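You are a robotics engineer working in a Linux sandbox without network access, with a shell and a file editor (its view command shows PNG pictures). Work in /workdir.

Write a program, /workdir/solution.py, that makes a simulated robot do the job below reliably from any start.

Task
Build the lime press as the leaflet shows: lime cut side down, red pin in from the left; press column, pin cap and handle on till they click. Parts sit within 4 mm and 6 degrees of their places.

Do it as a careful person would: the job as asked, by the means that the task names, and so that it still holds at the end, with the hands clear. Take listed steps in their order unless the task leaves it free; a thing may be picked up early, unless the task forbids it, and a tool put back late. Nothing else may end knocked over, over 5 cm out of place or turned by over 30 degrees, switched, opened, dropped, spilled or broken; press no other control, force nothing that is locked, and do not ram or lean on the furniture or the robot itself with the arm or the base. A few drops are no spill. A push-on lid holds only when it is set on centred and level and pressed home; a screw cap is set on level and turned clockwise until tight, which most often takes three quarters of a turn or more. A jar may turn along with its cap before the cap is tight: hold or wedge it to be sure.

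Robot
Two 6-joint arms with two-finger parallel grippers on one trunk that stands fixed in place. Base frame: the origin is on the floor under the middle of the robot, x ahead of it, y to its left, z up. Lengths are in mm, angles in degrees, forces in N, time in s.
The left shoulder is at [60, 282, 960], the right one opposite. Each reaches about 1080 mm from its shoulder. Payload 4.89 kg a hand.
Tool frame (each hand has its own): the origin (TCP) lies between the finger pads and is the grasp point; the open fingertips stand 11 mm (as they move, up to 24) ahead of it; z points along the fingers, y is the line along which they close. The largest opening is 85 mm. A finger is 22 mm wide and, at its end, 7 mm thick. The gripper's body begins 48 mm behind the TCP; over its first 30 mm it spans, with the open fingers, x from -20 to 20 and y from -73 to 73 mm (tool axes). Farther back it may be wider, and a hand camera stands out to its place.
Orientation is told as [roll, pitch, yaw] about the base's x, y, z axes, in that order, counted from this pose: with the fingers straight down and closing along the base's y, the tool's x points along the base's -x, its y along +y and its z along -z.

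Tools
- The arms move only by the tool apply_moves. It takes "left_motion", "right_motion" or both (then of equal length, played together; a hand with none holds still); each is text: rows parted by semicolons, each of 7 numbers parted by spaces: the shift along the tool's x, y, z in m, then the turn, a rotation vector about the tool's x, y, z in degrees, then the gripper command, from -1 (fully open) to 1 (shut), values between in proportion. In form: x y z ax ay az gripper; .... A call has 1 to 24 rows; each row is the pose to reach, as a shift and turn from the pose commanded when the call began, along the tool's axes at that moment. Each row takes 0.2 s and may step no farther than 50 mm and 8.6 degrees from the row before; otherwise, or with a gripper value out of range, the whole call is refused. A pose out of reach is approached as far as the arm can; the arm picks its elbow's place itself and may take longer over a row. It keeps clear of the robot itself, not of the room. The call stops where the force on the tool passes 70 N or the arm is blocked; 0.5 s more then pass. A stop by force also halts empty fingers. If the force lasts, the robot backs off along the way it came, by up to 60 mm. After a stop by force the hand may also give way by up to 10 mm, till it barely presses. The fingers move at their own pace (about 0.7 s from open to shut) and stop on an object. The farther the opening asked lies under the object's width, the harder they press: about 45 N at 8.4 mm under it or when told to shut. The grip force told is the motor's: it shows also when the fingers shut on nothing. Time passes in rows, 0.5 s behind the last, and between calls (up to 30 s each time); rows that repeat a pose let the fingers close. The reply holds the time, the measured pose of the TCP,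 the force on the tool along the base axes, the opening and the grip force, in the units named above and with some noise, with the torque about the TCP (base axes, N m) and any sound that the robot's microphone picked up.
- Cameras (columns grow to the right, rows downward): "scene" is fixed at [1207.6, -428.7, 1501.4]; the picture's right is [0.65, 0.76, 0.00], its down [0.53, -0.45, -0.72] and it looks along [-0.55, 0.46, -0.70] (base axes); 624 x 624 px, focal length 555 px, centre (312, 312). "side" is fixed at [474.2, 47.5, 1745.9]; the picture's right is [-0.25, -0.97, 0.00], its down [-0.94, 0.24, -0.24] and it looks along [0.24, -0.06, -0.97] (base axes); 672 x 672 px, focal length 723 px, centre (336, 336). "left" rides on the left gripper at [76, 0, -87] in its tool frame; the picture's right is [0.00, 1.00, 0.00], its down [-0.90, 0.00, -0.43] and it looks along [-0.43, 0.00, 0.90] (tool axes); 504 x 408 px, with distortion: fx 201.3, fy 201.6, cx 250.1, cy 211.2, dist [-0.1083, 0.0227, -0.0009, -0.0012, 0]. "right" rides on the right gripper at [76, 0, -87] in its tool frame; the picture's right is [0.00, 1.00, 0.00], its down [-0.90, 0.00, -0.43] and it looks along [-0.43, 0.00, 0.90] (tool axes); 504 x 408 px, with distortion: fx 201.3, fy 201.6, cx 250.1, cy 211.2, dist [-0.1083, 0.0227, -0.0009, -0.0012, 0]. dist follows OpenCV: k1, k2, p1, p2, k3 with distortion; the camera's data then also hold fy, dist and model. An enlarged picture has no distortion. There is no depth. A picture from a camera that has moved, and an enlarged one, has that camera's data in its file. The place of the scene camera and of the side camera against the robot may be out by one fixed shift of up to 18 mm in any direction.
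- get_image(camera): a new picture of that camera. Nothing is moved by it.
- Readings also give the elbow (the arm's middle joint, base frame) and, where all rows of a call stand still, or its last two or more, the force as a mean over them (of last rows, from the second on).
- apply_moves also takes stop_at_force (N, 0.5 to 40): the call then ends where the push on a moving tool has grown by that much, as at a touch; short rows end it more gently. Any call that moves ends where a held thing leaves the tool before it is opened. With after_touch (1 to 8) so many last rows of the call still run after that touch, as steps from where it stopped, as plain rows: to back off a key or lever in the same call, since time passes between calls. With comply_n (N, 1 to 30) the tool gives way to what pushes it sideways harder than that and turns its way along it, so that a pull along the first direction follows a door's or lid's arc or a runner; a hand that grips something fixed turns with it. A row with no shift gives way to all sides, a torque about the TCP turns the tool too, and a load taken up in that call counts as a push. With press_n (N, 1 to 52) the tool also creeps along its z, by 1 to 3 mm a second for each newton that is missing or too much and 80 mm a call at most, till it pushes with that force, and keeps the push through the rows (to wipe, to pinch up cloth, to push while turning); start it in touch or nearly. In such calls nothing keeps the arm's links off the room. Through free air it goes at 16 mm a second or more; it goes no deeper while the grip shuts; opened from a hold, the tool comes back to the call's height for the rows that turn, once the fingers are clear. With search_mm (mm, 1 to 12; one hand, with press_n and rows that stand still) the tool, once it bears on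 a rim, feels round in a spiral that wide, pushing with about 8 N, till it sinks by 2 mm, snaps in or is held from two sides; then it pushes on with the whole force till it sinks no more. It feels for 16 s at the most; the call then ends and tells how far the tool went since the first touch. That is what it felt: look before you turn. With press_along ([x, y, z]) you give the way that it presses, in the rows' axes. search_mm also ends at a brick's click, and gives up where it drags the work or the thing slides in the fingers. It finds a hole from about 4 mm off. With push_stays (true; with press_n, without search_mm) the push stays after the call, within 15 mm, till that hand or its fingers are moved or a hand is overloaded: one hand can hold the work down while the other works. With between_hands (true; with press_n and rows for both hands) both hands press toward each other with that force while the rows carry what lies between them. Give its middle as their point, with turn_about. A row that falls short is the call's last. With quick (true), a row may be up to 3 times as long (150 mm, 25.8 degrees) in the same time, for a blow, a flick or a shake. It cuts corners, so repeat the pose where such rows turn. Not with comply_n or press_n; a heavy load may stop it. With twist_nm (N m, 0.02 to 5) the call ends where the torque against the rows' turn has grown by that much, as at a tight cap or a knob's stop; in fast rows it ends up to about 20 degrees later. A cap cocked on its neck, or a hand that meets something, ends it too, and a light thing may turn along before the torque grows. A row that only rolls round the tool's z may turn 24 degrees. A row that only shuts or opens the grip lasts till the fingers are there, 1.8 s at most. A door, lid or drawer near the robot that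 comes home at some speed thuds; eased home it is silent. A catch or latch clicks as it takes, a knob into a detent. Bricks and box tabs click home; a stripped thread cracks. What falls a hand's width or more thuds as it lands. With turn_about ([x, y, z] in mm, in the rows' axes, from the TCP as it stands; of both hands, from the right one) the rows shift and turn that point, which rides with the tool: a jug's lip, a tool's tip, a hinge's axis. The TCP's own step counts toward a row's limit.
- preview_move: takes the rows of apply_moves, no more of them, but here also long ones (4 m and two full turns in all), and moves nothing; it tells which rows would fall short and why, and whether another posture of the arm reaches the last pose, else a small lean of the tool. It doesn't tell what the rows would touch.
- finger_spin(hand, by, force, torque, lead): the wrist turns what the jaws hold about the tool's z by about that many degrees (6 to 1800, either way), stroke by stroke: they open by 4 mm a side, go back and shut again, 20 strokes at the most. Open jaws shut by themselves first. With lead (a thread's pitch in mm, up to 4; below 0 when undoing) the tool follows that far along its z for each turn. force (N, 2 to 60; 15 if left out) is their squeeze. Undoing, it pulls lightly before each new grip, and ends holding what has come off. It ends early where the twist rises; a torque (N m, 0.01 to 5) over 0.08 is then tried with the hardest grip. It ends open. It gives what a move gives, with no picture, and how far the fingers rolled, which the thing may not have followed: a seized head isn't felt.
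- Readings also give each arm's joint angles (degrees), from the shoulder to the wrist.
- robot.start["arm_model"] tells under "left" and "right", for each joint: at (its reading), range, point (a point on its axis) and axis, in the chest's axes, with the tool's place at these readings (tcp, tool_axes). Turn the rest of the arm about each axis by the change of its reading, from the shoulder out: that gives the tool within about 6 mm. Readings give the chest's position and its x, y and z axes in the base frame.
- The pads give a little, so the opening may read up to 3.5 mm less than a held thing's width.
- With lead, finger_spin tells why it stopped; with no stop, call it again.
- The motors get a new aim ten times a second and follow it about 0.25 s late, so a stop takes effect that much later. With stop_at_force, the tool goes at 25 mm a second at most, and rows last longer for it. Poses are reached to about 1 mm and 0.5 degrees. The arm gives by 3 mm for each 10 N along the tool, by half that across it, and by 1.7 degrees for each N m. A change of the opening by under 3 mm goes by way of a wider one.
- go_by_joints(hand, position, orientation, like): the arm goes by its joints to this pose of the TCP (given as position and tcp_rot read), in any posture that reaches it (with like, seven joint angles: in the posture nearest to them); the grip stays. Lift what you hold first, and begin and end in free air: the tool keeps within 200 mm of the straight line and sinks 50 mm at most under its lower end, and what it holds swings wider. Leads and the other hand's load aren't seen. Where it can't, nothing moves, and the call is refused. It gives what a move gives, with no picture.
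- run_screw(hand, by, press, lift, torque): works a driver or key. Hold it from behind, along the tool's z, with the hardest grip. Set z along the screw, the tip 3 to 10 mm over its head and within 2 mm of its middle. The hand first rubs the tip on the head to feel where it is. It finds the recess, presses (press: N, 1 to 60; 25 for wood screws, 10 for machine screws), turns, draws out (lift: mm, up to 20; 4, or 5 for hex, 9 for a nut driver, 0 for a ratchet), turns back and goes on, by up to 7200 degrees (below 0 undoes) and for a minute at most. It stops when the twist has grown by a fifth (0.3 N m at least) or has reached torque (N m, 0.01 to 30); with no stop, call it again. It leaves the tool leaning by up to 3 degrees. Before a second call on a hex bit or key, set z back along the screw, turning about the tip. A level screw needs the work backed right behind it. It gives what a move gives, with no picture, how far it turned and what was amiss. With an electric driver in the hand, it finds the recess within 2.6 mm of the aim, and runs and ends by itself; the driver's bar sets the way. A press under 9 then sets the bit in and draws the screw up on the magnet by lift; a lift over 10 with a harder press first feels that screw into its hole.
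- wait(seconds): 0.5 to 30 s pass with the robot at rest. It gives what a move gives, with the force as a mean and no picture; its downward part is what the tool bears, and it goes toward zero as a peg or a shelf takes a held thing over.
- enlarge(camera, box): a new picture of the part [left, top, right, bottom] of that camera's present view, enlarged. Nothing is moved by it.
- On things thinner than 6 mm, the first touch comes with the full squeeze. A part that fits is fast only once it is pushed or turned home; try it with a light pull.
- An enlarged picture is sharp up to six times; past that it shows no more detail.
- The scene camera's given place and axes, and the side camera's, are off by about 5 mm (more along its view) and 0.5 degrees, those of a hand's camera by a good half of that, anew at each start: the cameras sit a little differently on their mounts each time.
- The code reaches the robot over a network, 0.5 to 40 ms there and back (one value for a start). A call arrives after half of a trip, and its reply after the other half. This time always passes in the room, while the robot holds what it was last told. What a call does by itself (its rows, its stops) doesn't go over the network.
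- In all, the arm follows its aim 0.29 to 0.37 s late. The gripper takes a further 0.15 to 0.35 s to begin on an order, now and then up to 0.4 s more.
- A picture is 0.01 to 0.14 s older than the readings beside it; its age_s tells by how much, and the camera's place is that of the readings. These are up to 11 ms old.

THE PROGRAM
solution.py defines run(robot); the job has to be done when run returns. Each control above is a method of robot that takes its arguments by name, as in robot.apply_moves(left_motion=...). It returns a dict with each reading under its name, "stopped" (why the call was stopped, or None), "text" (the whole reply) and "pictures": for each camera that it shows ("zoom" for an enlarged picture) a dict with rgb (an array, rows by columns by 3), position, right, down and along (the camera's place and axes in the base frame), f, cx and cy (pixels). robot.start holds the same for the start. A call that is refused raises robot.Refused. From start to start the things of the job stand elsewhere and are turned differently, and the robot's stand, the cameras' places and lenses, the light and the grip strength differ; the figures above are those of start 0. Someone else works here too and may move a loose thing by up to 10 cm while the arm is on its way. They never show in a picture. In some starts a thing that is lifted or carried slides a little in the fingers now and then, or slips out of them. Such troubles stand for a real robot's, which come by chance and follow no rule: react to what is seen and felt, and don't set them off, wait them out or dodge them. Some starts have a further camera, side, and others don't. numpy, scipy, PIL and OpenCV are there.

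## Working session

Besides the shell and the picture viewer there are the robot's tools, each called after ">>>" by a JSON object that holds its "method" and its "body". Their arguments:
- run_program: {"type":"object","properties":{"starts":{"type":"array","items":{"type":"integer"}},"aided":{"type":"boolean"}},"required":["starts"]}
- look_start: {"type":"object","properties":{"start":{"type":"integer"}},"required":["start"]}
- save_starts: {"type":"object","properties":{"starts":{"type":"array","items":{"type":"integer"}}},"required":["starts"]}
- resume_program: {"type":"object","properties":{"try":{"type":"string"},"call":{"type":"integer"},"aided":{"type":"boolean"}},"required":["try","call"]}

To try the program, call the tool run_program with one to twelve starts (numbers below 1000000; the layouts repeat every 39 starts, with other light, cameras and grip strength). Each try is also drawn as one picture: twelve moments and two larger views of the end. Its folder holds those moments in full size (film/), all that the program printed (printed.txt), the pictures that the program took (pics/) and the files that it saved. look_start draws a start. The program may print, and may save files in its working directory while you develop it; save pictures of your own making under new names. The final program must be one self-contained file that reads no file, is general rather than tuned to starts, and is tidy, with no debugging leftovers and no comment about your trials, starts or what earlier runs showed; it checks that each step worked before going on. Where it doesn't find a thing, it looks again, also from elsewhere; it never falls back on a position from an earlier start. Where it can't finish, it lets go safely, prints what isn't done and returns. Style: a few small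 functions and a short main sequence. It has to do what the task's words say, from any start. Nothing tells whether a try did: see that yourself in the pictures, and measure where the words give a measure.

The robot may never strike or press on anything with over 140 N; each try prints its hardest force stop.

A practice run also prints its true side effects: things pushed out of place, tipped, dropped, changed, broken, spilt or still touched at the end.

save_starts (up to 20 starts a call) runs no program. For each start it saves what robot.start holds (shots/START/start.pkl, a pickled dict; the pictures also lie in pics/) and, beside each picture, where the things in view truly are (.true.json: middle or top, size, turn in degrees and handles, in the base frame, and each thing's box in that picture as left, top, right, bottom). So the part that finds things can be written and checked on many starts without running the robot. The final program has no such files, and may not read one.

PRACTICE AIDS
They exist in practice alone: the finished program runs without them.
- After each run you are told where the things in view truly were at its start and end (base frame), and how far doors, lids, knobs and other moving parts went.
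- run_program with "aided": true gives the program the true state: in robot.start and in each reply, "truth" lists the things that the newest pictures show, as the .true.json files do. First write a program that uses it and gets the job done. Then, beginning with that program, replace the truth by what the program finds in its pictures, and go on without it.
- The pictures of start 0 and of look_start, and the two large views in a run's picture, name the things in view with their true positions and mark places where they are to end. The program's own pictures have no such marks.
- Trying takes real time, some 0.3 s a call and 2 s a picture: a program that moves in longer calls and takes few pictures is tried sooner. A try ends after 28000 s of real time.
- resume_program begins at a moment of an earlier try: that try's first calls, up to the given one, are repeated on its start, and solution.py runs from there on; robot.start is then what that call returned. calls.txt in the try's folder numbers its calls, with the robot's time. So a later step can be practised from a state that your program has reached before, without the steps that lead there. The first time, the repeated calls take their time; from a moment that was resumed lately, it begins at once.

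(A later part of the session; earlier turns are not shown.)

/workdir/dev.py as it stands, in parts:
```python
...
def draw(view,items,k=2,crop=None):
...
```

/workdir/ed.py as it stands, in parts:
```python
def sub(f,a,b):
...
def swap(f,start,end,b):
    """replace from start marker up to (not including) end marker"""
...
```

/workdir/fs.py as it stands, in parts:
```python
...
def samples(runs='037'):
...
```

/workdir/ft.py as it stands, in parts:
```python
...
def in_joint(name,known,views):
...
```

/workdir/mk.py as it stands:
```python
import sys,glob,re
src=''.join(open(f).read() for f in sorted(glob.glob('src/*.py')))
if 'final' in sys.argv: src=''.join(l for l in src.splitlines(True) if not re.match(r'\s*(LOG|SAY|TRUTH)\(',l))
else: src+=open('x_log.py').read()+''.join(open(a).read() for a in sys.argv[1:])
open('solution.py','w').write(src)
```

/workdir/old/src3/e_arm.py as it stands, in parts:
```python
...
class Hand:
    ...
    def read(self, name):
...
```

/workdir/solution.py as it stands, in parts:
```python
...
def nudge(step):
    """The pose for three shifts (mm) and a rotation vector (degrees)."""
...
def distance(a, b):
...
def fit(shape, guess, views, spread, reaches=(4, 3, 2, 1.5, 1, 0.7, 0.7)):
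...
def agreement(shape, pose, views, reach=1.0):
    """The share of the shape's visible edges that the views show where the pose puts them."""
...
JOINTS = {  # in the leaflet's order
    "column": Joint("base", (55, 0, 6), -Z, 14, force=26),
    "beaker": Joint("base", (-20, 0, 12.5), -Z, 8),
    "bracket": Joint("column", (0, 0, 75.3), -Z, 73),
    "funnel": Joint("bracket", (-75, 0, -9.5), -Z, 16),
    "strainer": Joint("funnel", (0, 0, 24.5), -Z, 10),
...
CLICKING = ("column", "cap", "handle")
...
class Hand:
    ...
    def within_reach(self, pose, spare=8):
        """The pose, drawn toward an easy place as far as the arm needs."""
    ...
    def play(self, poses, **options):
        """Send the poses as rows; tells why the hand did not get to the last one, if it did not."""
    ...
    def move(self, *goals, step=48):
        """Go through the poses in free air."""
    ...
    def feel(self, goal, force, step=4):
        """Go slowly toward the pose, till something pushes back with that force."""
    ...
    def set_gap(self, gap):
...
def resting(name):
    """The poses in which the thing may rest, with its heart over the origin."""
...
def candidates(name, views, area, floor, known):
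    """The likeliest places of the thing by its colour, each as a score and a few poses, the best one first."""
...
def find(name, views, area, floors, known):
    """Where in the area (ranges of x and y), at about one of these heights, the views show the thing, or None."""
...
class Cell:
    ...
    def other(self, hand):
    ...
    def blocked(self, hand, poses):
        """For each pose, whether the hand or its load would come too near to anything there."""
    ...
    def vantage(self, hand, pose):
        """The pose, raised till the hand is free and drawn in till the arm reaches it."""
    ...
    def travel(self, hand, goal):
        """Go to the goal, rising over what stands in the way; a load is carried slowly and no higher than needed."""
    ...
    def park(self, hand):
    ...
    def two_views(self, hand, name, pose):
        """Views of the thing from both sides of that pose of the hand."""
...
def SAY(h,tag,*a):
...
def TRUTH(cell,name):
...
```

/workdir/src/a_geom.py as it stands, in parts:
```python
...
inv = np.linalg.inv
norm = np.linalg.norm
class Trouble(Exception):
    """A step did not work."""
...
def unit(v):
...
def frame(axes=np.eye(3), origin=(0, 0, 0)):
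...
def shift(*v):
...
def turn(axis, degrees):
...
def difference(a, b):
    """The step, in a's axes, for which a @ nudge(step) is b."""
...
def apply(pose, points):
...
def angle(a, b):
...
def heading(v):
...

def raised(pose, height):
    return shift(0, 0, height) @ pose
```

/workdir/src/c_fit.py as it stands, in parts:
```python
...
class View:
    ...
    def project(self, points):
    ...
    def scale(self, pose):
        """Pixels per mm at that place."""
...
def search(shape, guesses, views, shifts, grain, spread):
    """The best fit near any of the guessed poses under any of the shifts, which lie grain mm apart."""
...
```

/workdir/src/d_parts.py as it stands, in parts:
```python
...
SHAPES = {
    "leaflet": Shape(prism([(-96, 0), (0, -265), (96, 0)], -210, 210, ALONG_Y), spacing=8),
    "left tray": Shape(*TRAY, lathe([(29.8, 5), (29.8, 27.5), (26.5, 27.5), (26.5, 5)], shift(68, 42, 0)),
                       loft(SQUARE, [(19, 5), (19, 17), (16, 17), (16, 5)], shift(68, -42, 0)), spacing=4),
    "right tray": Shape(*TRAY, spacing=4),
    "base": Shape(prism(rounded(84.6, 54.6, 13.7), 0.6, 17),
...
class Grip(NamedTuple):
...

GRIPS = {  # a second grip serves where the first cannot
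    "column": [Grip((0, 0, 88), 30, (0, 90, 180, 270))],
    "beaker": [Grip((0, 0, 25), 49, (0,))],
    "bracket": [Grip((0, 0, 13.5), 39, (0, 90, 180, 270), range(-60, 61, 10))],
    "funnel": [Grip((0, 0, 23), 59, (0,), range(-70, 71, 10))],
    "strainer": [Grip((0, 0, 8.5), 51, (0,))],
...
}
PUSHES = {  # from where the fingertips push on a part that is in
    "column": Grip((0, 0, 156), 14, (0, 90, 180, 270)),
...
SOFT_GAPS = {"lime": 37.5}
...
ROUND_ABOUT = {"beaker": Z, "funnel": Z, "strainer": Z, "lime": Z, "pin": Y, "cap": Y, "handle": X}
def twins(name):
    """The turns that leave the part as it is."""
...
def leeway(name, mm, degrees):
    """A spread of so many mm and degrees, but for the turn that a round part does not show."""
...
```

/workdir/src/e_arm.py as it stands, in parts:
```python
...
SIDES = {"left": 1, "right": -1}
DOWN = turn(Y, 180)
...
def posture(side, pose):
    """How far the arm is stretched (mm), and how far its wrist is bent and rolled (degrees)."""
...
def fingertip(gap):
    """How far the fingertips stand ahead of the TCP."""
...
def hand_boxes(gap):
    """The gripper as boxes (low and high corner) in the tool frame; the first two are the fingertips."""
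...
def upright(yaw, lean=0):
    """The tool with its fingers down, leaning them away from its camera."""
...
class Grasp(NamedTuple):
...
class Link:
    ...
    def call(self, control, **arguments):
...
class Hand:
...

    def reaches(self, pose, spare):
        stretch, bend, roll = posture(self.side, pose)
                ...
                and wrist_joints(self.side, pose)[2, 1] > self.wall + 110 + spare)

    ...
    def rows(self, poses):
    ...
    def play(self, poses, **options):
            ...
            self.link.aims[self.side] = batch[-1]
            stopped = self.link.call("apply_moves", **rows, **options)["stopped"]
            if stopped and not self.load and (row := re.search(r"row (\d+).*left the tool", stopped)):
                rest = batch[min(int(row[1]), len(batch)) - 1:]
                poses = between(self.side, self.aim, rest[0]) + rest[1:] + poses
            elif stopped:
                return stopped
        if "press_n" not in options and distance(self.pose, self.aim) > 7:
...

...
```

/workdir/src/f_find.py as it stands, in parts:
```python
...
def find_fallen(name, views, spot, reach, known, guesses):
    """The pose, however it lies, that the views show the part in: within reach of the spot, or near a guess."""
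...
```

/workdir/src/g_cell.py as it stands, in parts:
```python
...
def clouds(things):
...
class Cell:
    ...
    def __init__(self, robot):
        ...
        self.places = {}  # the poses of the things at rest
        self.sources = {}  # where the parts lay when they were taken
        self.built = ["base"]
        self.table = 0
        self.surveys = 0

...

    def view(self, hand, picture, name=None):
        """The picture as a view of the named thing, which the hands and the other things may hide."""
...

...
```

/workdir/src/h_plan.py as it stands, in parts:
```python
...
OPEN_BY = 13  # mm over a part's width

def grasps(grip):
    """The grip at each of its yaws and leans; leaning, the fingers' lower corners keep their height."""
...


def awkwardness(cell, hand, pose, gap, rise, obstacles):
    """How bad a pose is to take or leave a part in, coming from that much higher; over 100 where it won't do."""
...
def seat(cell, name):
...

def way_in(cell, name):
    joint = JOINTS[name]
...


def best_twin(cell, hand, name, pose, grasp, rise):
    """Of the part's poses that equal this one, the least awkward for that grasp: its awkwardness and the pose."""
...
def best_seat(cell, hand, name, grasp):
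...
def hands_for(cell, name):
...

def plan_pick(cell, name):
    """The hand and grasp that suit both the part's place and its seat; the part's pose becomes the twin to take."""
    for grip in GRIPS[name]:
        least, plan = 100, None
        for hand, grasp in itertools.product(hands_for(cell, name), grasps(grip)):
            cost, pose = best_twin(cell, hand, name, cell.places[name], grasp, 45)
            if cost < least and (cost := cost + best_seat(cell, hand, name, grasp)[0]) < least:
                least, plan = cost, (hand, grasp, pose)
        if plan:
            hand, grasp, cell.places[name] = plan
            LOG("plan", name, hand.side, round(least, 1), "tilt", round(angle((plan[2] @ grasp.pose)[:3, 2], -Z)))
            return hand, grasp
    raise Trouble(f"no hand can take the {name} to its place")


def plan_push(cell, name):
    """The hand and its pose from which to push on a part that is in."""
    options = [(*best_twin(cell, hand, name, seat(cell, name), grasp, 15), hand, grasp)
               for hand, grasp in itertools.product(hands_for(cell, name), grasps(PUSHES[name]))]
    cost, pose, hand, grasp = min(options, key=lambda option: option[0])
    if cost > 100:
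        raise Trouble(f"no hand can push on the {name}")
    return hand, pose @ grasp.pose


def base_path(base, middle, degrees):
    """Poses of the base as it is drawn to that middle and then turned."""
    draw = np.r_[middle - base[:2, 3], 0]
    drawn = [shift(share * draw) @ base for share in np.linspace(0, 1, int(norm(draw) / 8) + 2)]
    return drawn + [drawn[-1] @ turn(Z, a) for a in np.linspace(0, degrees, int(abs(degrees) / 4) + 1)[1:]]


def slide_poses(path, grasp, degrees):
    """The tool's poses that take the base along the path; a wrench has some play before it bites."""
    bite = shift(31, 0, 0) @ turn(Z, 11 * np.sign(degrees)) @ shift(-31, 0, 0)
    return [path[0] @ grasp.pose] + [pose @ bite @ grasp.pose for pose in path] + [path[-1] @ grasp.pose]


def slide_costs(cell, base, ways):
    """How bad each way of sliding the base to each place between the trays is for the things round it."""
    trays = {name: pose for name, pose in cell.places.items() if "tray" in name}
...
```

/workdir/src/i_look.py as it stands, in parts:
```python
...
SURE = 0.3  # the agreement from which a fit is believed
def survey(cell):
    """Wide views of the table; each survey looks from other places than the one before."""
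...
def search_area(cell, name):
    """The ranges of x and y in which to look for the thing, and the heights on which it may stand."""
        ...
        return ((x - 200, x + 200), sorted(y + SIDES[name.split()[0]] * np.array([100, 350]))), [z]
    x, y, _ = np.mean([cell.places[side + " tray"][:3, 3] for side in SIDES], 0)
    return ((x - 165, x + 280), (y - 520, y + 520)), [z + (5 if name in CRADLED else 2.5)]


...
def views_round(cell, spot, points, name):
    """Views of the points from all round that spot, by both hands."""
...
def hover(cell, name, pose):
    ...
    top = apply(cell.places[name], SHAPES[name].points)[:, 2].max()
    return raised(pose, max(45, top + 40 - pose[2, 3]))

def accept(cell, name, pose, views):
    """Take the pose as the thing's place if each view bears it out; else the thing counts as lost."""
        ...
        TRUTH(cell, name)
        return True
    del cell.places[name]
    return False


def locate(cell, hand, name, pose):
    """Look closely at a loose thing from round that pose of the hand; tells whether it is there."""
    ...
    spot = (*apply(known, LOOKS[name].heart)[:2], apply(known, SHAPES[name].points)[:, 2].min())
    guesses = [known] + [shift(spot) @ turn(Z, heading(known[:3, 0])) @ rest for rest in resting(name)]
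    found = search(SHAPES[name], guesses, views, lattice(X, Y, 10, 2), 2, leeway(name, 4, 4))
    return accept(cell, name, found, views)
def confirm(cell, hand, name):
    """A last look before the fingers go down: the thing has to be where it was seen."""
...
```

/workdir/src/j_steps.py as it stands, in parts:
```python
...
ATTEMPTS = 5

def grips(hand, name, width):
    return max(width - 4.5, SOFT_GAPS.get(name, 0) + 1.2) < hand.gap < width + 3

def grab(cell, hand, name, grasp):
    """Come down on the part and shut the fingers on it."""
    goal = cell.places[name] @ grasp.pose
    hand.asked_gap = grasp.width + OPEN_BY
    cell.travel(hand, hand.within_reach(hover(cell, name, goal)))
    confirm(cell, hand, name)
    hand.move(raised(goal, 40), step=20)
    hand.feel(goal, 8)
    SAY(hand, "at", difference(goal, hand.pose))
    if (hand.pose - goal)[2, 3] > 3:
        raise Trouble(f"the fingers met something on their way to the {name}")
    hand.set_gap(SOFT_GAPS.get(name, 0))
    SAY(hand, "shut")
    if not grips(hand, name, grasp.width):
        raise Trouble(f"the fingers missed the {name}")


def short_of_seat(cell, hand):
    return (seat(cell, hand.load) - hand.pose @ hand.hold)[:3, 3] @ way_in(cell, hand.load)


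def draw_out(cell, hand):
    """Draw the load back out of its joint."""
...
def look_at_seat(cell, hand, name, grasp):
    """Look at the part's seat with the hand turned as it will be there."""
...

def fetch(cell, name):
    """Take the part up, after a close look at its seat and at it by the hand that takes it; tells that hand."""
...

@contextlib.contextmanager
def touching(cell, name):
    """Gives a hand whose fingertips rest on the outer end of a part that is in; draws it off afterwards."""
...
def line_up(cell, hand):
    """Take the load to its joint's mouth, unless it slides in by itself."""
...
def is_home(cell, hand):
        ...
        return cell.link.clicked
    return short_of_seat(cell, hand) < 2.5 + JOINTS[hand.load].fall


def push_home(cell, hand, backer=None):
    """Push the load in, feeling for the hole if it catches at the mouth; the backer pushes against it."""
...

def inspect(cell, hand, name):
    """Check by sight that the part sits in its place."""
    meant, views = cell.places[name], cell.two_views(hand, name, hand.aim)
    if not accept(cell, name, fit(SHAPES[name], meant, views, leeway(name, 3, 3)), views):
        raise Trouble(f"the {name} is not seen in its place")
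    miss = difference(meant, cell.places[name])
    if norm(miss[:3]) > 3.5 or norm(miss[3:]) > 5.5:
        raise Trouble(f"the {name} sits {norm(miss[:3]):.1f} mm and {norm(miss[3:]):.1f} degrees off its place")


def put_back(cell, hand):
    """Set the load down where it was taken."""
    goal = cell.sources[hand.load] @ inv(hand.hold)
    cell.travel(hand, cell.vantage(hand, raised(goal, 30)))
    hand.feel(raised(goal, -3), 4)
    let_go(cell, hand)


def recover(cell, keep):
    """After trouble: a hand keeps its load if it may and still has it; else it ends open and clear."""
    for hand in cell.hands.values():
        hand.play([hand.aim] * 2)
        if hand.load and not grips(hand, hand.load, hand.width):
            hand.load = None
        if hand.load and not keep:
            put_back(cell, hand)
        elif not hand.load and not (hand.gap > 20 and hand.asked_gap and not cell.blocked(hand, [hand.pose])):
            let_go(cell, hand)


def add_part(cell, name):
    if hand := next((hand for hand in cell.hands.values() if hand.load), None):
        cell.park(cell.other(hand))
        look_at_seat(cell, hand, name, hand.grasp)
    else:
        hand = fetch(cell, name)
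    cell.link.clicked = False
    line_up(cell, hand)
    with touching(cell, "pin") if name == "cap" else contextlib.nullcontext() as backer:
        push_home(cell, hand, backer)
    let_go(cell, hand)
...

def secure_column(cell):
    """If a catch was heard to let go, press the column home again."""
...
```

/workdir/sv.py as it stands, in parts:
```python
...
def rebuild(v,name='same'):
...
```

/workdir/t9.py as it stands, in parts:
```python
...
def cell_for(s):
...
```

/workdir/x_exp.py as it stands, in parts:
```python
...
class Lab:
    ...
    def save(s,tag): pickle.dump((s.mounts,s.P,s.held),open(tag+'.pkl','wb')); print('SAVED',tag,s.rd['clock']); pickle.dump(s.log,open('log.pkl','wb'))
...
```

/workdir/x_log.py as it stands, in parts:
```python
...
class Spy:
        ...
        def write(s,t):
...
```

View /workdir/start0/pics/000_side.png

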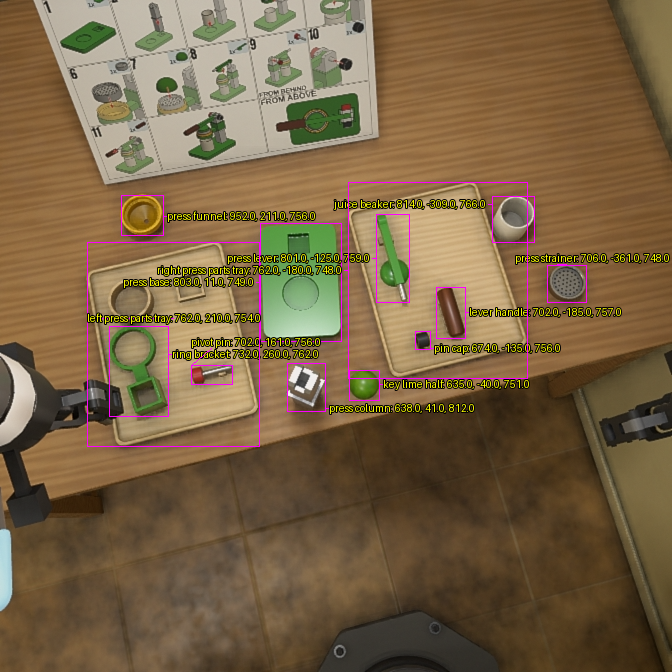

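```bash
cd /workdir; cat t9.py; cat /tmp/c.txt | tail -n +19; python3 - <<'E'
from t9 import *
for k in range(0,39,3):
    c=cell_for(k); print(k,'base',c.places['base'][:2,3].round(),'L',c.places['left tray'][:2,3].round(),round(heading(c.places['left tray'][:3,0])),'R',c.places['right tray'][:2,3].round(),[n[:3]+str(c.places[n][:2,3].round().astype(int)) for n in ('column','bracket','lever')])
E
```

```text
from dev import *
import dev,tr,time,sys
dev.LOG=lambda *a:None
class R: start={k:v for s in SIDES for k,v in {s+'_position':[360,285*SIDES[s],1100],s+'_tcp_rot':[0,0,0],s+'_finger_gap':85}.items()}
def cell_for(s):
    T=tr.truth(s); P=from_truth(T)
    if 'left tray' not in P:
        P['left tray']=shift(P['bracket'][:3,3]*(1,1,0)+(862-857.5,-40,740))
    L=P['left tray']; 
    P['right tray']=shift(0,-390,0)@L
    P.setdefault('pin',L@shift(-60,-35,16)); P.setdefault('cap',L@shift(-88,-337,16)); P.setdefault('handle',L@shift(-25,-395,17)); P.setdefault('lever',L@shift(96,-335,23.5))
    if 'funnel' in P:
        t=T[NAMES['funnel']]; P['funnel']=P['funnel']@shift(0,0,16)@turn(Z,{8: 330, 10: 90, 12: 0, 14: 180, 17: 330, 19: 0, 23: 90, 24: 15, 30: 0, 31: 0, 32: 15, 33: 0, 36: 15, 37: 0}.get(s,0))@turn(Y,t['tilt'])@shift(0,0,-16)
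    c=Cell(R); c.places=P; c.table=740
    for h in c.hands.values():
        h.wall=L[1,3]-195-600
    return c
def test(s):
    c=cell_for(s); out='%2d '%s; t0=time.time()
    b=c.places['base']
    if abs(heading(b[:3,0]))>30 or b[0,3]>845:
        try: h,g,path,dg=plan_slide(c); out+=f" SLIDE {h.side[0]} {(path[-1]-b)[:2,3].round()} {dg:.0f}"; c.places['base']=path[-1]
        except Trouble: out+=' NO SLIDE'
    for n in JOINTS:
        if n not in c.places: out+=f' {n}:?'
        else:
            try:
                h,g=plan_pick(c,n); a=best_twin(c,h,n,c.places[n],g,45); b=best_seat(c,h,n,g)
                out+=f' {n[:3]} {h.side[0]}{angle((a[1]@g.pose)[:3,2],-Z):2.0f}/{angle((b[1]@g.pose)[:3,2],-Z):2.0f} {a[0]:3.0f}+{b[0]:<2.0f}'
            except Trouble as e: out+=f' {n.upper():>9s} FAILS  '
        c.places[n]=seat(c,n)
    return out+f' {time.time()-t0:.0f}s'
if __name__=='__main__':
    from multiprocessing import Pool
    for o in Pool(2).imap(test,[int(a) for a in sys.argv[1:]] or range(39)): print(o)
18 bracket t177 agree 0.50 d1 t177 T 118
19 funnel t23 agree 0.37 d9 t166 T 53
20 strainer t164 agree 0.46 d1 t165 ends [590, -145] T 56
0 base [803.  11.] L [762. 210.] 0 R [ 762. -180.] ['col[638  41]', 'bra[689 254]', 'lev[ 858 -125]']
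3 base [874. -32.] L [862. 160.] 0 R [ 862. -230.] ['col[738  14]', 'bra[858 200]', 'lev[ 958 -175]']
6 base [748.  -5.] L [762. 210.] 0 R [ 762. -180.] ['col[919 160]', 'bra[758 250]', 'lev[ 858 -125]']
9 base [810.   7.] L [811. 211.] 2 R [ 811. -179.] ['col[964 -43]', 'bra[829 262]', 'lev[ 908 -125]']
12 base [889. -24.] L [862. 160.] 0 R [ 862. -230.] ['col[903 330]', 'bra[858 200]', 'lev[ 958 -175]']
15 base [747.  29.] L [712. 210.] 0 R [ 712. -180.] ['col[874 195]', 'bra[708 250]', 'lev[ 808 -126]']
18 base [779. -50.] L [762. 160.] 0 R [ 762. -230.] ['col[762 276]', 'bra[758 200]', 'lev[ 858 -175]']
21 base [753.  25.] L [712. 210.] 0 R [ 712. -180.] ['col[594  81]', 'bra[708 250]', 'lev[ 808 -125]']
24 base [733. -36.] L [712. 160.] 0 R [ 712. -230.] ['col[717 283]', 'bra[708 200]', 'lev[ 808 -175]']
27 base [963. -28.] L [862. 160.] 0 R [ 862. -230.] ['col[884  92]', 'bra[858 200]', 'lev[ 958 -175]']
30 base [559. -82.] L [612. 110.] 0 R [ 612. -280.] ['col[615  83]', 'bra[570 259]', 'lev[ 708 -225]']
33 base [851. -85.] L [862. 110.] 0 R [ 862. -280.] ['col[873  60]', 'bra[858 150]', 'lev[ 958 -225]']
36 base [803.  35.] L [812. 210.] 0 R [ 812. -180.] ['col[958  29]', 'bra[808 250]', 'lev[ 908 -125]']
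```

```bash
cd /workdir; mkdir -p old/src6; cp src/*.py old/src6/; cat ed.py; cat > /tmp/p.py <<'E'
from ed import *
# ---- parts
sub('d_parts.py','GRIPS = {  # a second grip serves where the first cannot\n','GRIPS = {\n')
s=open('src/d_parts.py').read()
import re
s=re.sub(r'": \[Grip\((.*)\)\],\n', r'": Grip(\1),\n', s)
open('src/d_parts.py','w').write(s)
sub('d_parts.py','PUSHES = {','''PINCHES = {  # lines across which a part can be taken however it lies: their direction, the width, and their middles
    "column": [(across, 30, [(0, 0, 92), (0, 0, 50)]) for across in (X, Y)],
    "beaker": [(Y, 49, [(0, 0, 26)])],
    "bracket": [(X, 39, [(0, 0, 25)]), (Y, 39, [(0, 0, 10), (0, 0, 23)]), (Y, 64, [(-75, 0, 0), (-75, 0, 11)])],
    "funnel": [(Y, 59, [(0, 0, 20), (0, 0, 29)]), (Y, 51, [(0, 0, 8)])],
    "strainer": [(Y, 51, [(0, 0, 0), (0, 0, 8), (0, 0, 16)])],
    "lime": [(Y, 42, [(0, 0, 2), (0, 0, 7)])],
    "lever": [(Y, 12, [(-32, 0, 0)]), (Z, 13, [(-38, 0, 0)])],
    "pin": [(X, 22, [(0, 6.5, 0)]), (X, 8, [(0, -25, 0)])],
    "cap": [(X, 22, [(0, -16, 0), (0, -8, 0), (0, 0, 0)])],
    "handle": [(Y, 24, [(-35, 0, 0)])],
}
PUSHES = {''')
sub('d_parts.py','CRADLED','IN_TRAYS')
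sub('i_look.py','CRADLED','IN_TRAYS')
# ---- geometry
sub('a_geom.py','''def raised(pose, height):
    return shift(0, 0, height) @ pose
''','''def raised(pose, height):
    return shift(0, 0, height) @ pose


def withdrawn(tool, height):
    """The tool's pose, raised as steeply as it can be in the plane of its pads."""
    return shift(height * unit(Z - tool[:3, 1] * tool[2, 1])) @ tool

''')
# ---- arm
sub('e_arm.py','''    def reaches(self, pose, spare):''','''    def grips(self, name, width):
        return max(width - 4.5, SOFT_GAPS.get(name, 0) + 1.2) < self.gap < width + 3

    def reaches(self, pose, spare):''')
swap('e_arm.py','''            stopped = self.link.call("apply_moves"''','''                rest = batch''','''            stopped = self.link.call("apply_moves", **rows, **options)["stopped"]
            row = re.search(r"row (\\d+).*left the tool", stopped or "")
            if self.load and (row or not self.grips(self.load, self.width)):
                raise Trouble(f"the {self.load} has slipped from the {self.side} hand")
            if row:
''')
# ---- cell
sub('g_cell.py','''        self.sources = {}  # where the parts lay when they were taken
''','''        self.sources = {}  # where the parts lay when they were taken
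        self.last_seen = {}  # where the things were that have to be looked for
        self.reserved = []  # poses that the base is to pass through
''')
sub('g_cell.py','''    def view(self, hand, picture, name=None):''','''    def lose(self, name):
        self.last_seen[name] = self.places.pop(name)

    def between_trays(self):
        return np.mean([self.places[side + " tray"][:3, 3] for side in SIDES], 0)

    def view(self, hand, picture, name=None):''')
# ---- plan
swap('h_plan.py','def plan_pick','def plan_push','''def plan_pick(cell, name):
    """The plan by which one hand takes the part straight to its seat, or None."""
    least, plan = 60, None
    for hand, grasp in itertools.product(hands_for(cell, name), grasps(GRIPS[name])):
        cost, pose = best_twin(cell, hand, name, cell.places[name], grasp, 45)
        if cost < least and (cost := cost + best_seat(cell, hand, name, grasp)[0]) < least:
            least, plan = cost, Plan(hand, grasp, pose)
    LOG("plan", name, plan and (plan.hand.side, round(float(least), 1), round(angle((plan.part @ plan.grasp.pose)[:3, 2], -Z))))
    return plan


def pinches(name):
    """Grasps from all round the part, each with a cost for how little of the pads would touch it."""
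    flips = (0,) if name in ROUND_ABOUT else (0, 180)
    for across, width, middles in PINCHES[name]:
        for middle, flip, lean in itertools.product(middles, flips, range(0, 360, 10)):
            line = frame(Rotation.align_vectors([across], [Y])[0].as_matrix(), middle) @ turn(Z, flip)
            pose = line @ turn(Y, lean) @ shift(0, 0, 6 - fingertip(width))
            x, y, z = apply(inv(pose), SHAPES[name].cloud).T
            proud = abs(y[(abs(x) < 11) & (z < fingertip(width))]) - width / 2
            if (proud > -1.5).sum() > 8 and proud.max() < 1.5:
                yield 60 / (proud > -1.5).sum(), Grasp(pose, width)


def landings(name, grasp):
    """Poses of the tool that set the part down on the origin, each with a cost for how askew the part is left."""
    axis, boxes = ROUND_ABOUT.get(name, Z), hand_boxes(grasp.width + OPEN_BY)
    for lean, cant in itertools.product(range(-70, 71, 5), (0, -40, 40)):
        tool = upright(0, lean) @ turn(X, cant)
        part = tool @ inv(grasp.pose)
        foot = apply(part, SHAPES[name].cloud)[:, 2].min()
        fall = max(0, foot + 4 - (boxes * tool[2, :3]).min(1).sum(1).min())
        if fall < (25 if name == "lime" else 3):  # to tip over onto its cut side, the lime has to be let go higher
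            tilt = abs(angle(part[:3, :3] @ axis, Z) - angle(axis, Z))
            cost = tilt + fall / 3 + (angle(tool[:3, 2], -Z) / 20) ** 2 + abs(cant) / 5
            yield cost, shift(*-apply(part, SHAPES[name].middle)[:2], fall - foot) @ tool


def free_spots(cell, name):
    """The best spots on the table or in a tray to set the part down on, each with a cost."""
    points = np.vstack(clouds({n: pose for n, pose in cell.places.items() if n != name})
                       + [apply(pose, SHAPES["base"].cloud) for pose in cell.reserved])
    high, spots = points[:, 2] > cell.table + 8, []
    for spot in cell.between_trays() + [(x, y, 0) for x in range(-110, 101, 15) for y in range(-360, 361, 20)]:
        apart = norm(points[:, :2] - spot[:2], axis=1)
        room = apart[high].min() - SHAPES[name].size / 2
        stretch = min(posture(hand.side, shift(spot) @ DOWN)[0] for hand in hands_for(cell, name))
        if room > 4:
            cost = max(0, 50 - room) / 8 + abs(spot[1]) / 100 + max(0, stretch - 740) / 4
            spots.append((cost, spot + 5 * Z * (apart.min() < 8)))
    chosen = []
    for cost, spot in sorted(spots, key=lambda pair: pair[0]):
        if all(norm(spot - other) > 50 for _, other in chosen):
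            chosen.append((cost, spot))
    return chosen[:10]


def plan_relay(cell, name):
    """The plan that sets the part down on a free spot, as nearly as can be the way it has to go in."""
    options, spots, least, plan = [], free_spots(cell, name), np.inf, None
    for (weakness, grasp), hand in itertools.product(pinches(name), cell.hands.values()):
        cost, pose = best_twin(cell, hand, name, cell.places[name], grasp, 45)
        if cost < 40:
            options += [(cost + weakness + askew, Plan(hand, grasp, pose, tool)) for askew, tool in landings(name, grasp)]
    obstacles = np.vstack(clouds({n: pose for n, pose in cell.places.items() if n != name}))
    front = Z if name == "column" else ROUND_ABOUT.get(name, X)
    for cost, (hand, grasp, pose, landing) in sorted(options, key=lambda pair: pair[0])[:300]:
        for yaw in range(0, 360, 15):
            part = turn(Z, yaw) @ landing @ inv(grasp.pose)
            turned = angle(part[:3, :3] @ front, seat(cell, name)[:3, :3] @ front) / 8 * (1 - front[2])
            for extra, spot in itertools.takewhile(lambda pair: cost + turned + pair[0] < least, spots):
                tool = shift(spot) @ turn(Z, yaw) @ landing
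                strain = awkwardness(cell, hand, tool, grasp.width + OPEN_BY, 40, obstacles)
                if strain < 40 and cost + turned + extra + strain < least:
                    least, plan = cost + turned + extra + strain, Plan(hand, grasp, pose, tool)
    if not plan:
        raise Trouble(f"no hand can take the {name} as it lies")
    LOG("relay", name, plan.hand.side, round(least), "w", plan.grasp.width, "lean", round(angle((plan.part @ plan.grasp.pose)[:3, 2], -Z)), round(angle(plan.stopover[:3, 2], -Z)), "to", (plan.stopover @ inv(plan.grasp.pose))[:3, 3], "up", (plan.stopover @ inv(plan.grasp.pose))[2, :3])
    return plan


''')
sub('h_plan.py','''def grasps(grip):''','''class Plan(NamedTuple):
    hand: Hand
    grasp: Grasp
    part: np.ndarray  # the twin of the part's pose that the grasp is meant for
    stopover: np.ndarray = None  # the tool's pose in which it sets the part down, unless it takes it to its seat


def grasps(grip):''')
sub('h_plan.py','''def way_in(cell, name):''','''def is_seated(cell, name):
    miss = min((difference(seat(cell, name) @ twin, cell.places[name]) for twin in twins(name)), key=norm)
    return norm(miss[:3]) < 3.5 and norm(miss[3:] * leeway(name, 1, 1)[3:]) < 5.5


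def way_in(cell, name):''')
E
PYTHONPATH=. python3 /tmp/p.py; grep -n "Grip(" src/d_parts.py | head -20; cat /tmp/c.txt | tail -n +22
```

```text
def sub(f,a,b):
    f='/workdir/src/'+f if not f.startswith('/') else f
    s=open(f).read(); assert s.count(a)==1,(f,a,s.count(a)); open(f,'w').write(s.replace(a,b))
def swap(f,start,end,b):
    """replace from start marker up to (not including) end marker"""
    f='/workdir/src/'+f if not f.startswith('/') else f
    s=open(f).read(); assert s.count(start)==1,(f,start,s.count(start)); i=s.index(start); j=s.index(end,i+1) if end else len(s)
    open(f,'w').write(s[:i]+b+s[j:])
44:class Grip(NamedTuple):
61:    "column": Grip((0, 0, 88), 30, (0, 90, 180, 270)),
62:    "beaker": Grip((0, 0, 25), 49, (0,)),
63:    "bracket": Grip((0, 0, 13.5), 39, (0, 90, 180, 270), range(-60, 61, 10)),
64:    "funnel": Grip((0, 0, 23), 59, (0,), range(-70, 71, 10)),
65:    "strainer": Grip((0, 0, 8.5), 51, (0,)),
66:    "lime": Grip((0, 0, 2), 42, (0,)),
67:    "lever": Grip((-32, 0, -5), 12, (0, 180)),
68:    "pin": Grip((0, 16.9, -9.4), 22, (-90,), range(28, 29)),
69:    "cap": Grip((0, -17.7, -9.4), 22, (90,), range(28, 29)),
70:    "handle": Grip((-35, 0, -6), 24, (0, 180)),
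85:    "column": Grip((0, 0, 156), 14, (0, 90, 180, 270)),
86:    "pin": Grip((0, 44, -10.3), 0, (-90,), range(28, 29)),
89:    sense: Grip((24, 34.4 * sense, 7.5), 85, (42 * sense, 42 * sense + 180), range(1)) for sense in (1, -1)}
90:HOOK = Grip((-12, 0, 13), 0, (0,), range(20, 41, 10))  # draws it: shut fingers in its round hollow, from that middle
21 column t87 agree 0.37 d1 t93 T 88
22 beaker t9 agree 0.63 d1 t8 ends [990, 557] T 65
23 bracket t153 agree 0.52 d1 t153 T 106
24 funnel t37 agree 0.62 d0 t37 T 61
25 strainer t32 agree 0.54 d1 t148 ends [841, 775] T 75
26 column t0 agree 0.42 d1 t0 T 114
27 beaker t78 agree 0.50 d1 t102 ends [442, 430] T 55
```

```bash
cd /workdir; wc -l src/*.py; grep -n "^def \|^class " src/h_plan.py src/i_look.py | cut -c1-90; diff <(cat old/src6/i_look.py) src/i_look.py; diff old/src6/j_steps.py src/j_steps.py | head -5; ps aux | grep ft.py | wc -l; tail -n +29 /tmp/c.txt; cat /tmp/w.txt; cat dev.py | head -30
```

```text
   76 src/a_geom.py
   97 src/b_shape.py
  188 src/c_fit.py
  118 src/d_parts.py
  211 src/e_arm.py
  180 src/f_find.py
  117 src/g_cell.py
  204 src/h_plan.py
  175 src/i_look.py
  274 src/j_steps.py
 1640 total
src/h_plan.py:8:class Plan(NamedTuple):
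src/h_plan.py:15:def grasps(grip):
src/h_plan.py:23:def awkwardness(cell, hand, pose, gap, rise, obstacles):
src/h_plan.py:36:def seat(cell, name):
src/h_plan.py:41:def is_seated(cell, name):
src/h_plan.py:46:def way_in(cell, name):
src/h_plan.py:51:def best_twin(cell, hand, name, pose, grasp, rise):
src/h_plan.py:59:def best_seat(cell, hand, name, grasp):
src/h_plan.py:64:def hands_for(cell, name):
src/h_plan.py:68:def plan_pick(cell, name):
src/h_plan.py:79:def pinches(name):
src/h_plan.py:92:def landings(name, grasp):
src/h_plan.py:106:def free_spots(cell, name):
src/h_plan.py:125:def plan_relay(cell, name):
src/h_plan.py:149:def plan_push(cell, name):
src/h_plan.py:159:def base_path(base, middle, degrees):
src/h_plan.py:166:def slide_poses(path, grasp, degrees):
src/h_plan.py:172:def slide_costs(cell, base, ways):
src/h_plan.py:188:def plan_slide(cell):
src/i_look.py:8:def survey(cell):
src/i_look.py:24:def search_area(cell, name):
src/i_look.py:37:def search_for(cell, name, views=()):
src/i_look.py:50:def views_round(cell, spot, points, name):
src/i_look.py:65:def calibrate(cell):
src/i_look.py:78:def find_wall(cell, views):
src/i_look.py:86:def find_everything(cell):
src/i_look.py:97:def hover(cell, name, pose):
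src/i_look.py:103:def accept(cell, name, pose, views):
src/i_look.py:115:def locate(cell, hand, name, pose):
src/i_look.py:124:def confirm(cell, hand, name):
src/i_look.py:134:def relocate_press(cell, before):
src/i_look.py:145:def refresh(cell, hand, name, pose):
src/i_look.py:154:def pinch_point(hand):
src/i_look.py:163:def regauge(cell, hand):
34c34
<     return ((x - 165, x + 280), (y - 520, y + 520)), [z + (5 if name in CRADLED else 2.5)]
---
>     return ((x - 165, x + 280), (y - 520, y + 520)), [z + (5 if name in IN_TRAYS else 2.5)]
4
28 bracket t47 agree 0.49 d1 t47 T 126
29 funnel t9 agree 0.39 d17 t164 T 54
30 strainer t157 agree 0.42 d1 t157 ends [505, -348] T 42
31 column t85 agree 0.46 d1 t85 T 83
32 beaker t90 agree 0.51 d1 t90 ends [466, 388] T 45
33 bracket t0 agree 0.50 d0 t0 T 109
34 funnel t23 agree 0.61 d1 t23 T 41
35 strainer t33 agree 0.51 d1 t148 ends [793, 780] T 50
36 funnel t1 agree 0.58 d1 t1 T 62
37 strainer t7 agree 0.57 d0 t173 ends [884, 790] T 48
38 lime t0 agree 0.44 d2 t3 T 21
39 strainer t168 agree 0.40 d1 t168 ends [389, -470] T 61
40 lime t165 agree 0.21 d34 t115 T 27
import glob, json, pickle, os
from PIL import Image
def load_src(names=None):
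    G=globals()
    for f in sorted(glob.glob('/workdir/src/*.py')):
        if names is None or os.path.basename(f)[0] in names: exec(compile(open(f).read(),f,'exec'),G)
LOG=print
load_src()
np.set_printoptions(precision=2,suppress=True,linewidth=160)
def pic(path):
    p=json.load(open(path[:-4]+'.json')); p['rgb']=np.array(Image.open(path).convert('RGB')); return p
def draw(view,items,k=2,crop=None):
    im=cv2.resize(view.rgb,None,fx=k,fy=k,interpolation=cv2.INTER_CUBIC)
    allp=[]
    for shape,pose in items:
        _,px,_=view.outline(shape,pose); allp.append(px)
        for u in (px+.5)*k-.5: cv2.circle(im,(int(round(u[0]*8)),int(round(u[1]*8))),8,(255,0,255),-1,cv2.LINE_AA,3)
    im=Image.fromarray(im)
    if crop is not None and len(np.vstack(allp)):
        a=np.vstack(allp)*k; im=im.crop((*(a.min(0)-crop).astype(int),*(a.max(0)+crop).astype(int)))
    return im
from mont import mont
def show(p): return np.r_[p[:3,3],Rotation.from_matrix(p[:3,:3]).as_euler('xyz',degrees=True)]
def ortho(view,origin,u,v,ur,vr,k=8,grid=5):
    us=np.arange(ur[0],ur[1],1/k); vs=np.arange(vr[1],vr[0],-1/k)
    P=np.asarray(origin)+us[None,:,None]*np.asarray(u)+vs[:,None,None]*np.asarray(v)
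    im=sample(view.rgb,view.project(P)).copy(); ov=im.copy()
    for a in range(int(np.ceil(ur[0]/grid))*grid,int(ur[1]),grid):
        x=int(round((a-ur[0])*k)); cv2.line(ov,(x,0),(x,len(vs)),(0,255,255),1)
        if a%(2*grid)==0: cv2.putText(im,str(a),(x+1,10),0,.36,(255,0,0),1);cv2.putText(ov,str(a),(x+1,10),0,.36,(255,0,0),1)cat: /tmp/w.txt: No such file or directory
```

```bash
cd /workdir; cat > /tmp/p.py <<'E'
from ed import *
sub('i_look.py','''    x, y, _ = np.mean([cell.places[side + " tray"][:3, 3] for side in SIDES], 0)
''','''    x, y, _ = cell.between_trays()
''')
sub('i_look.py','''def hover(cell, name, pose):''','''def in_joint(cell, name, views):
    """The best fit of the part, a little askew, on its way into its seat."""
    tilts = [seat(cell, name) @ nudge((0, 0, 0, a, b, 0)) for a in range(-18, 19, 6) for b in range(-18, 19, 6)]
    shifts = np.outer(np.arange(0, JOINTS[name].stroke + 6, 3), -way_in(cell, name))
    return search(SHAPES[name], tilts, views, shifts, 3, leeway(name, 4, 8))


def study(cell, name, pose):
    """Look from all round for the part, however it lies: first widely round that pose, then closely."""
    shape = SHAPES[name]
    for reach in (150, 20 + shape.size / 4):
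        middle = apply(pose, shape.middle)
        views = views_round(cell, middle, middle + (reach + shape.size / 3) * np.array([X, -X, Y, -Y, Z / 2]), name)
        spot = np.r_[middle[:2], cell.table]
        guesses = [pose, find(name, views, [(v - reach, v + reach) for v in spot[:2]], [cell.table + 2.5], cell.places)]
        guesses += [in_joint(cell, name, views)] if JOINTS[name].parent in cell.built else []
        pose = find_fallen(name, views, spot, reach, cell.places, [guess for guess in guesses if guess is not None])
        LOG("studied", name, apply(pose, shape.middle), "up", pose[2, :3], round(agreement(shape, pose, views), 2))
        if agreement(shape, pose, views) < SURE / 2:
            return False
    if agreement(shape, pose, views) > SURE:
        cell.places[name] = pose
        TRUTH(cell, name)
    return name in cell.places


def find_again(cell, name):
    """Find a part that has fallen or been moved: round where it was, or else wherever its colour shows."""
    if not study(cell, name, cell.last_seen[name]):
        area, (floor,) = search_area(cell, name)
        places = itertools.islice(candidates(name, survey(cell), area, floor, cell.places), 3)
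        if not any(study(cell, name, poses[0]) for _, poses in places):
            raise Trouble(f"the {name} is nowhere to be seen")


def hover(cell, name, pose):''')
sub('i_look.py','''        return True
    del cell.places[name]
    return False
''','''        return True
    cell.lose(name)
    return False
''')
sub('i_look.py','''    guesses = [known] + [shift(spot) @ turn(Z, heading(known[:3, 0])) @ rest for rest in resting(name)]
    found = search(SHAPES[name], guesses, views,''','''    rests = [] if name in cell.last_seen else resting(name)
    guesses = [known] + [shift(spot) @ turn(Z, heading(known[:3, 0])) @ rest for rest in rests]
    found = search(SHAPES[name], guesses, views,''')
sub('i_look.py','''        del cell.places[name]
        raise Trouble(f"the {name} is no longer''','''        cell.lose(name)
        raise Trouble(f"the {name} is no longer''')

swap('j_steps.py','def grips(hand','def short_of_seat','''def grab(cell, hand, name, grasp):
    """Come down on the part and shut the fingers on it."""
    goal = cell.places[name] @ grasp.pose
    hand.asked_gap = grasp.width + OPEN_BY
    cell.travel(hand, hand.within_reach(hover(cell, name, withdrawn(goal, 40), 5)))
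    confirm(cell, hand, name)
    hand.move(withdrawn(goal, 40), step=20)
    hand.feel(goal, 8)
    SAY(hand, "at", difference(goal, hand.pose))
    if (hand.pose - goal)[2, 3] > 3:
        raise Trouble(f"the fingers met something on their way to the {name}")
    hand.set_gap(SOFT_GAPS.get(name, 0))
    SAY(hand, "shut")
    if not hand.grips(name, grasp.width):
        raise Trouble(f"the fingers missed the {name}")
    hold = inv(hand.pose) @ cell.places.pop(name)
    hand.load, hand.hold, hand.width = name, shift(0, inv(grasp.pose)[1, 3] - hold[1, 3], 0) @ hold, grasp.width


''')
sub('i_look.py','''def hover(cell, name, pose):''','''def hover(cell, name, pose, least=45):''')
sub('i_look.py','''max(45, top + 40 - pose[2, 3])''','''max(least, top + 40 - pose[2, 3])''')
swap('j_steps.py','def fetch(cell, name):','@contextlib.contextmanager','''def pick_up(cell, name, planner):
    """Take the part up, after a close look at it and at its seat by the hand that takes it; tells the plan."""
    looked = None
    for _ in range(ATTEMPTS):
        if name not in cell.places:
            find_again(cell, name)
        hand, grasp, cell.places[name], stopover = plan = planner(cell, name) or plan_relay(cell, name)
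        if looked == (hand, stopover is None):
            break
        cell.park(cell.other(hand))
        hand.asked_gap = 85
        if stopover is None:
            look_at_seat(cell, hand, name, grasp)
        if locate(cell, hand, name, hover(cell, name, cell.places[name] @ grasp.pose)):
            looked = hand, stopover is None
    else:
        raise Trouble(f"the {name} could not be made out from close by")
    grab(cell, hand, name, grasp)
    if JOINTS[name].parent in cell.built and distance(plan.part, seat(cell, name)) < JOINTS[name].stroke:
        draw_out(cell, hand)
    else:
        cell.sources[name] = hand.pose @ hand.hold
        hand.move(raised(hand.aim, 25), step=10)
    return plan


def let_go(cell, hand):
    """Open the fingers and rise clear."""
    if hand.load:
        cell.places[hand.load], hand.load = hand.pose @ hand.hold, None
    hand.set_gap(min(85, hand.gap + OPEN_BY - 2))
    hand.move(hand.within_reach(withdrawn(hand.aim, 25)), cell.vantage(hand, withdrawn(hand.aim, 40)), step=15)


def set_down(cell, hand, goal):
    """Leave the load where that pose of the tool has it; it may tip over, so it has to be found again."""
    name = hand.load
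    cell.travel(hand, cell.vantage(hand, raised(goal, 30)))
    hand.feel(raised(goal, -3), 4)
    SAY(hand, "down", difference(goal, hand.pose))
    let_go(cell, hand)
    cell.lose(name)


def fetch(cell, name):
    """The hand that has taken the part up for its seat, after stopovers if need be; None if the part sits there."""
    for _ in range(ATTEMPTS):
        if name not in cell.places:
            find_again(cell, name)
        if name not in CLICKING and is_seated(cell, name):
            return None
        hand, _, _, stopover = pick_up(cell, name, plan_pick)
        if stopover is None:
            return hand
        set_down(cell, hand, stopover)
    raise Trouble(f"the {name} does not come to lie as it has to")


''')
sub('j_steps.py','''    return short_of_seat(cell, hand) < 2.5 + JOINTS[hand.load].fall
''','''    return -4 < short_of_seat(cell, hand) < 2.5 + JOINTS[hand.load].fall
''')
swap('j_steps.py','def inspect(cell','def secure_column','''def inspect(cell, hand, name):
    """Check by sight that the part sits in its place."""
    views = cell.two_views(hand, name, hand.aim)
    if not accept(cell, name, fit(SHAPES[name], seat(cell, name), views, leeway(name, 3, 3)), views):
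        raise Trouble(f"the {name} is not seen in its place")
    if not is_seated(cell, name):
        cell.lose(name)
        raise Trouble(f"the {name} does not sit right")


def put_back(cell, hand):
    set_down(cell, hand, cell.sources[hand.load] @ inv(hand.hold))


def recover(cell, keep):
    """After trouble: a hand keeps its load if it may and still has it; else it ends open and clear."""
    for hand in cell.hands.values():
        name, hand.load = hand.load, None
        hand.play([hand.aim] * 2)
        if name and hand.grips(name, hand.width):
            hand.load = name
            if not keep or best_seat(cell, hand, name, hand.grasp)[0] > 60:
                put_back(cell, hand)
        elif name or not (hand.gap > 20 and hand.asked_gap and not cell.blocked(hand, [hand.pose])):
            if name:
                cell.last_seen[name] = hand.pose @ hand.hold
            let_go(cell, hand)


def put_in(cell, hand):
    name, cell.link.clicked = hand.load, False
    line_up(cell, hand)
    with touching(cell, "pin") if name == "cap" else contextlib.nullcontext() as backer:
        push_home(cell, hand, backer)
        if name in CLICKING:
            cell.built.append(name)
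            cell.places[name], hand.load = seat(cell, name), None
    let_go(cell, hand)
    if name not in CLICKING:
        inspect(cell, hand, name)


def add_part(cell, name):
    if hand := next((hand for hand in cell.hands.values() if hand.load), None):
        cell.park(cell.other(hand))
        look_at_seat(cell, hand, name, hand.grasp)
    if name not in cell.built and (hand := hand or fetch(cell, name)):
        put_in(cell, hand)
    if name not in cell.built:
        cell.built.append(name)


''')
E
PYTHONPATH=. python3 /tmp/p.py; python3 mk.py; python3 -m pyflakes solution.py 2>/dev/null | head; python3 -c "import ast;ast.parse(open('solution.py').read())"; tail -n +42 /tmp/c.txt; cat sv.py | head -30
```

```text
"""show logged views: sv.py run t0 t1 [scale]"""
import sys
from dev import *
def load_views(run):
    return pickle.load(open(f'/workdir/runs/{run}/views.pkl','rb'))
def rebuild(v,name='same'):
    name=v['name'] if name=='same' else name
    p={**v['pic'],'rgb':cv2.imdecode(v['pic']['rgb'],1)[...,::-1].copy()}
    view=View(v['side'],p,v['mounts'])
    other='left' if v['side']=='right' else 'right'
    bodies=[(hand_shape(round(v['hands'][other][1])),v['hands'][other][0])]+[(SHAPES[n],q) for n,q in v['things'].items() if name and n!=name]
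    screens=[apply(q,s.triangles) for s,q in bodies if view.covers(view.project(apply(q,s.cloud))).any()]
    hp,g=v['hands'][v['side']]
    view.screens=np.concatenate([apply(hp,hand_shape(round(g)).triangles[:FINGER_TRIANGLES]),*screens])
    return view
if __name__=='__main__':
    V=load_views(sys.argv[1]); t0,t1=map(float,sys.argv[2:4]); ims=[]
    for i,v in enumerate(V):
        if t0<=v['clock']<=t1:
            view=rebuild(v)
            im=draw(view,[(SHAPES[v['name']],v['things'][v['name']])] if v['name'] else [],k=1)
            a=np.array(im); cv2.putText(a,'%d t=%.0f %s %s'%(i,v['clock'],v['side'],v['name']),(4,14),0,.5,(0,0,255),1)
            ims.append(a)
    cols=int(sys.argv[4]) if len(sys.argv)>4 else 3
    h=max(a.shape[0] for a in ims); w=max(a.shape[1] for a in ims)
    rows=(len(ims)+cols-1)//cols
    M=np.zeros((rows*h,cols*w,3),np.uint8)
    for i,a in enumerate(ims): M[i//cols*h:i//cols*h+a.shape[0],i%cols*w:i%cols*w+a.shape[1]]=a
    s=min(1,1600/M.shape[1]); M=cv2.resize(M,None,fx=s,fy=s,interpolation=cv2.INTER_AREA)
    Image.fromarray(M).save('v/sv.png'); print(len(ims),M.shape)
```

```bash
cd /workdir; tail -n +42 /tmp/c.txt; cat > fv.py <<'E'
from fs import *
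S=list(samples()); rows=[]
for k in map(int,sys.argv[2:]):
    run,s,wide,close=S[k]; p=pickle.load(open(f'/tmp/res_{sys.argv[1]}{k}.pkl','rb')); ims=[]
    for j in (0,1,3,5,6,8):
        v=rebuild(close[j],s['name']); c=v.project(np.array(s['truth']['centre'])); r=int(v.scale(shift(s['truth']['centre']))*(25+SHAPES[s['name']].size*.5))
        im=np.array(draw(v,[(SHAPES[s['name']],p)] if j%2 else [],k=1))
        a=cv2.resize(cv2.getRectSubPix(im,(2*r,2*r),tuple(c)),(220,220),interpolation=cv2.INTER_AREA)
        cv2.putText(a,f"{k} t{s['truth']['tilt']}",(3,14),0,.5,(0,0,255),1); ims.append(a)
    rows.append(np.hstack(ims)); print(k,s['truth']['centre'],s['built'])
Image.fromarray(np.vstack(rows)).save('v/a.png')
E
python3 fv.py c 19 29 40 6
```

```text
41 lever t111 agree 0.46 d1 t69 T 110
42 pin t88 agree 0.50 d1 t92 T 46
43 cap t90 agree 0.57 d1 t93 ends [193, 137] T 39
19 [749.0, -59.0, 774.0] ['base']
29 [756.0, -1.0, 765.0] ['base']
40 [654.0, -30.0, 826.0] ['base', 'column', 'beaker', 'bracket', 'funnel']
6 [722.0, -38.0, 833.0] ['base', 'column', 'beaker', 'bracket', 'funnel']
```

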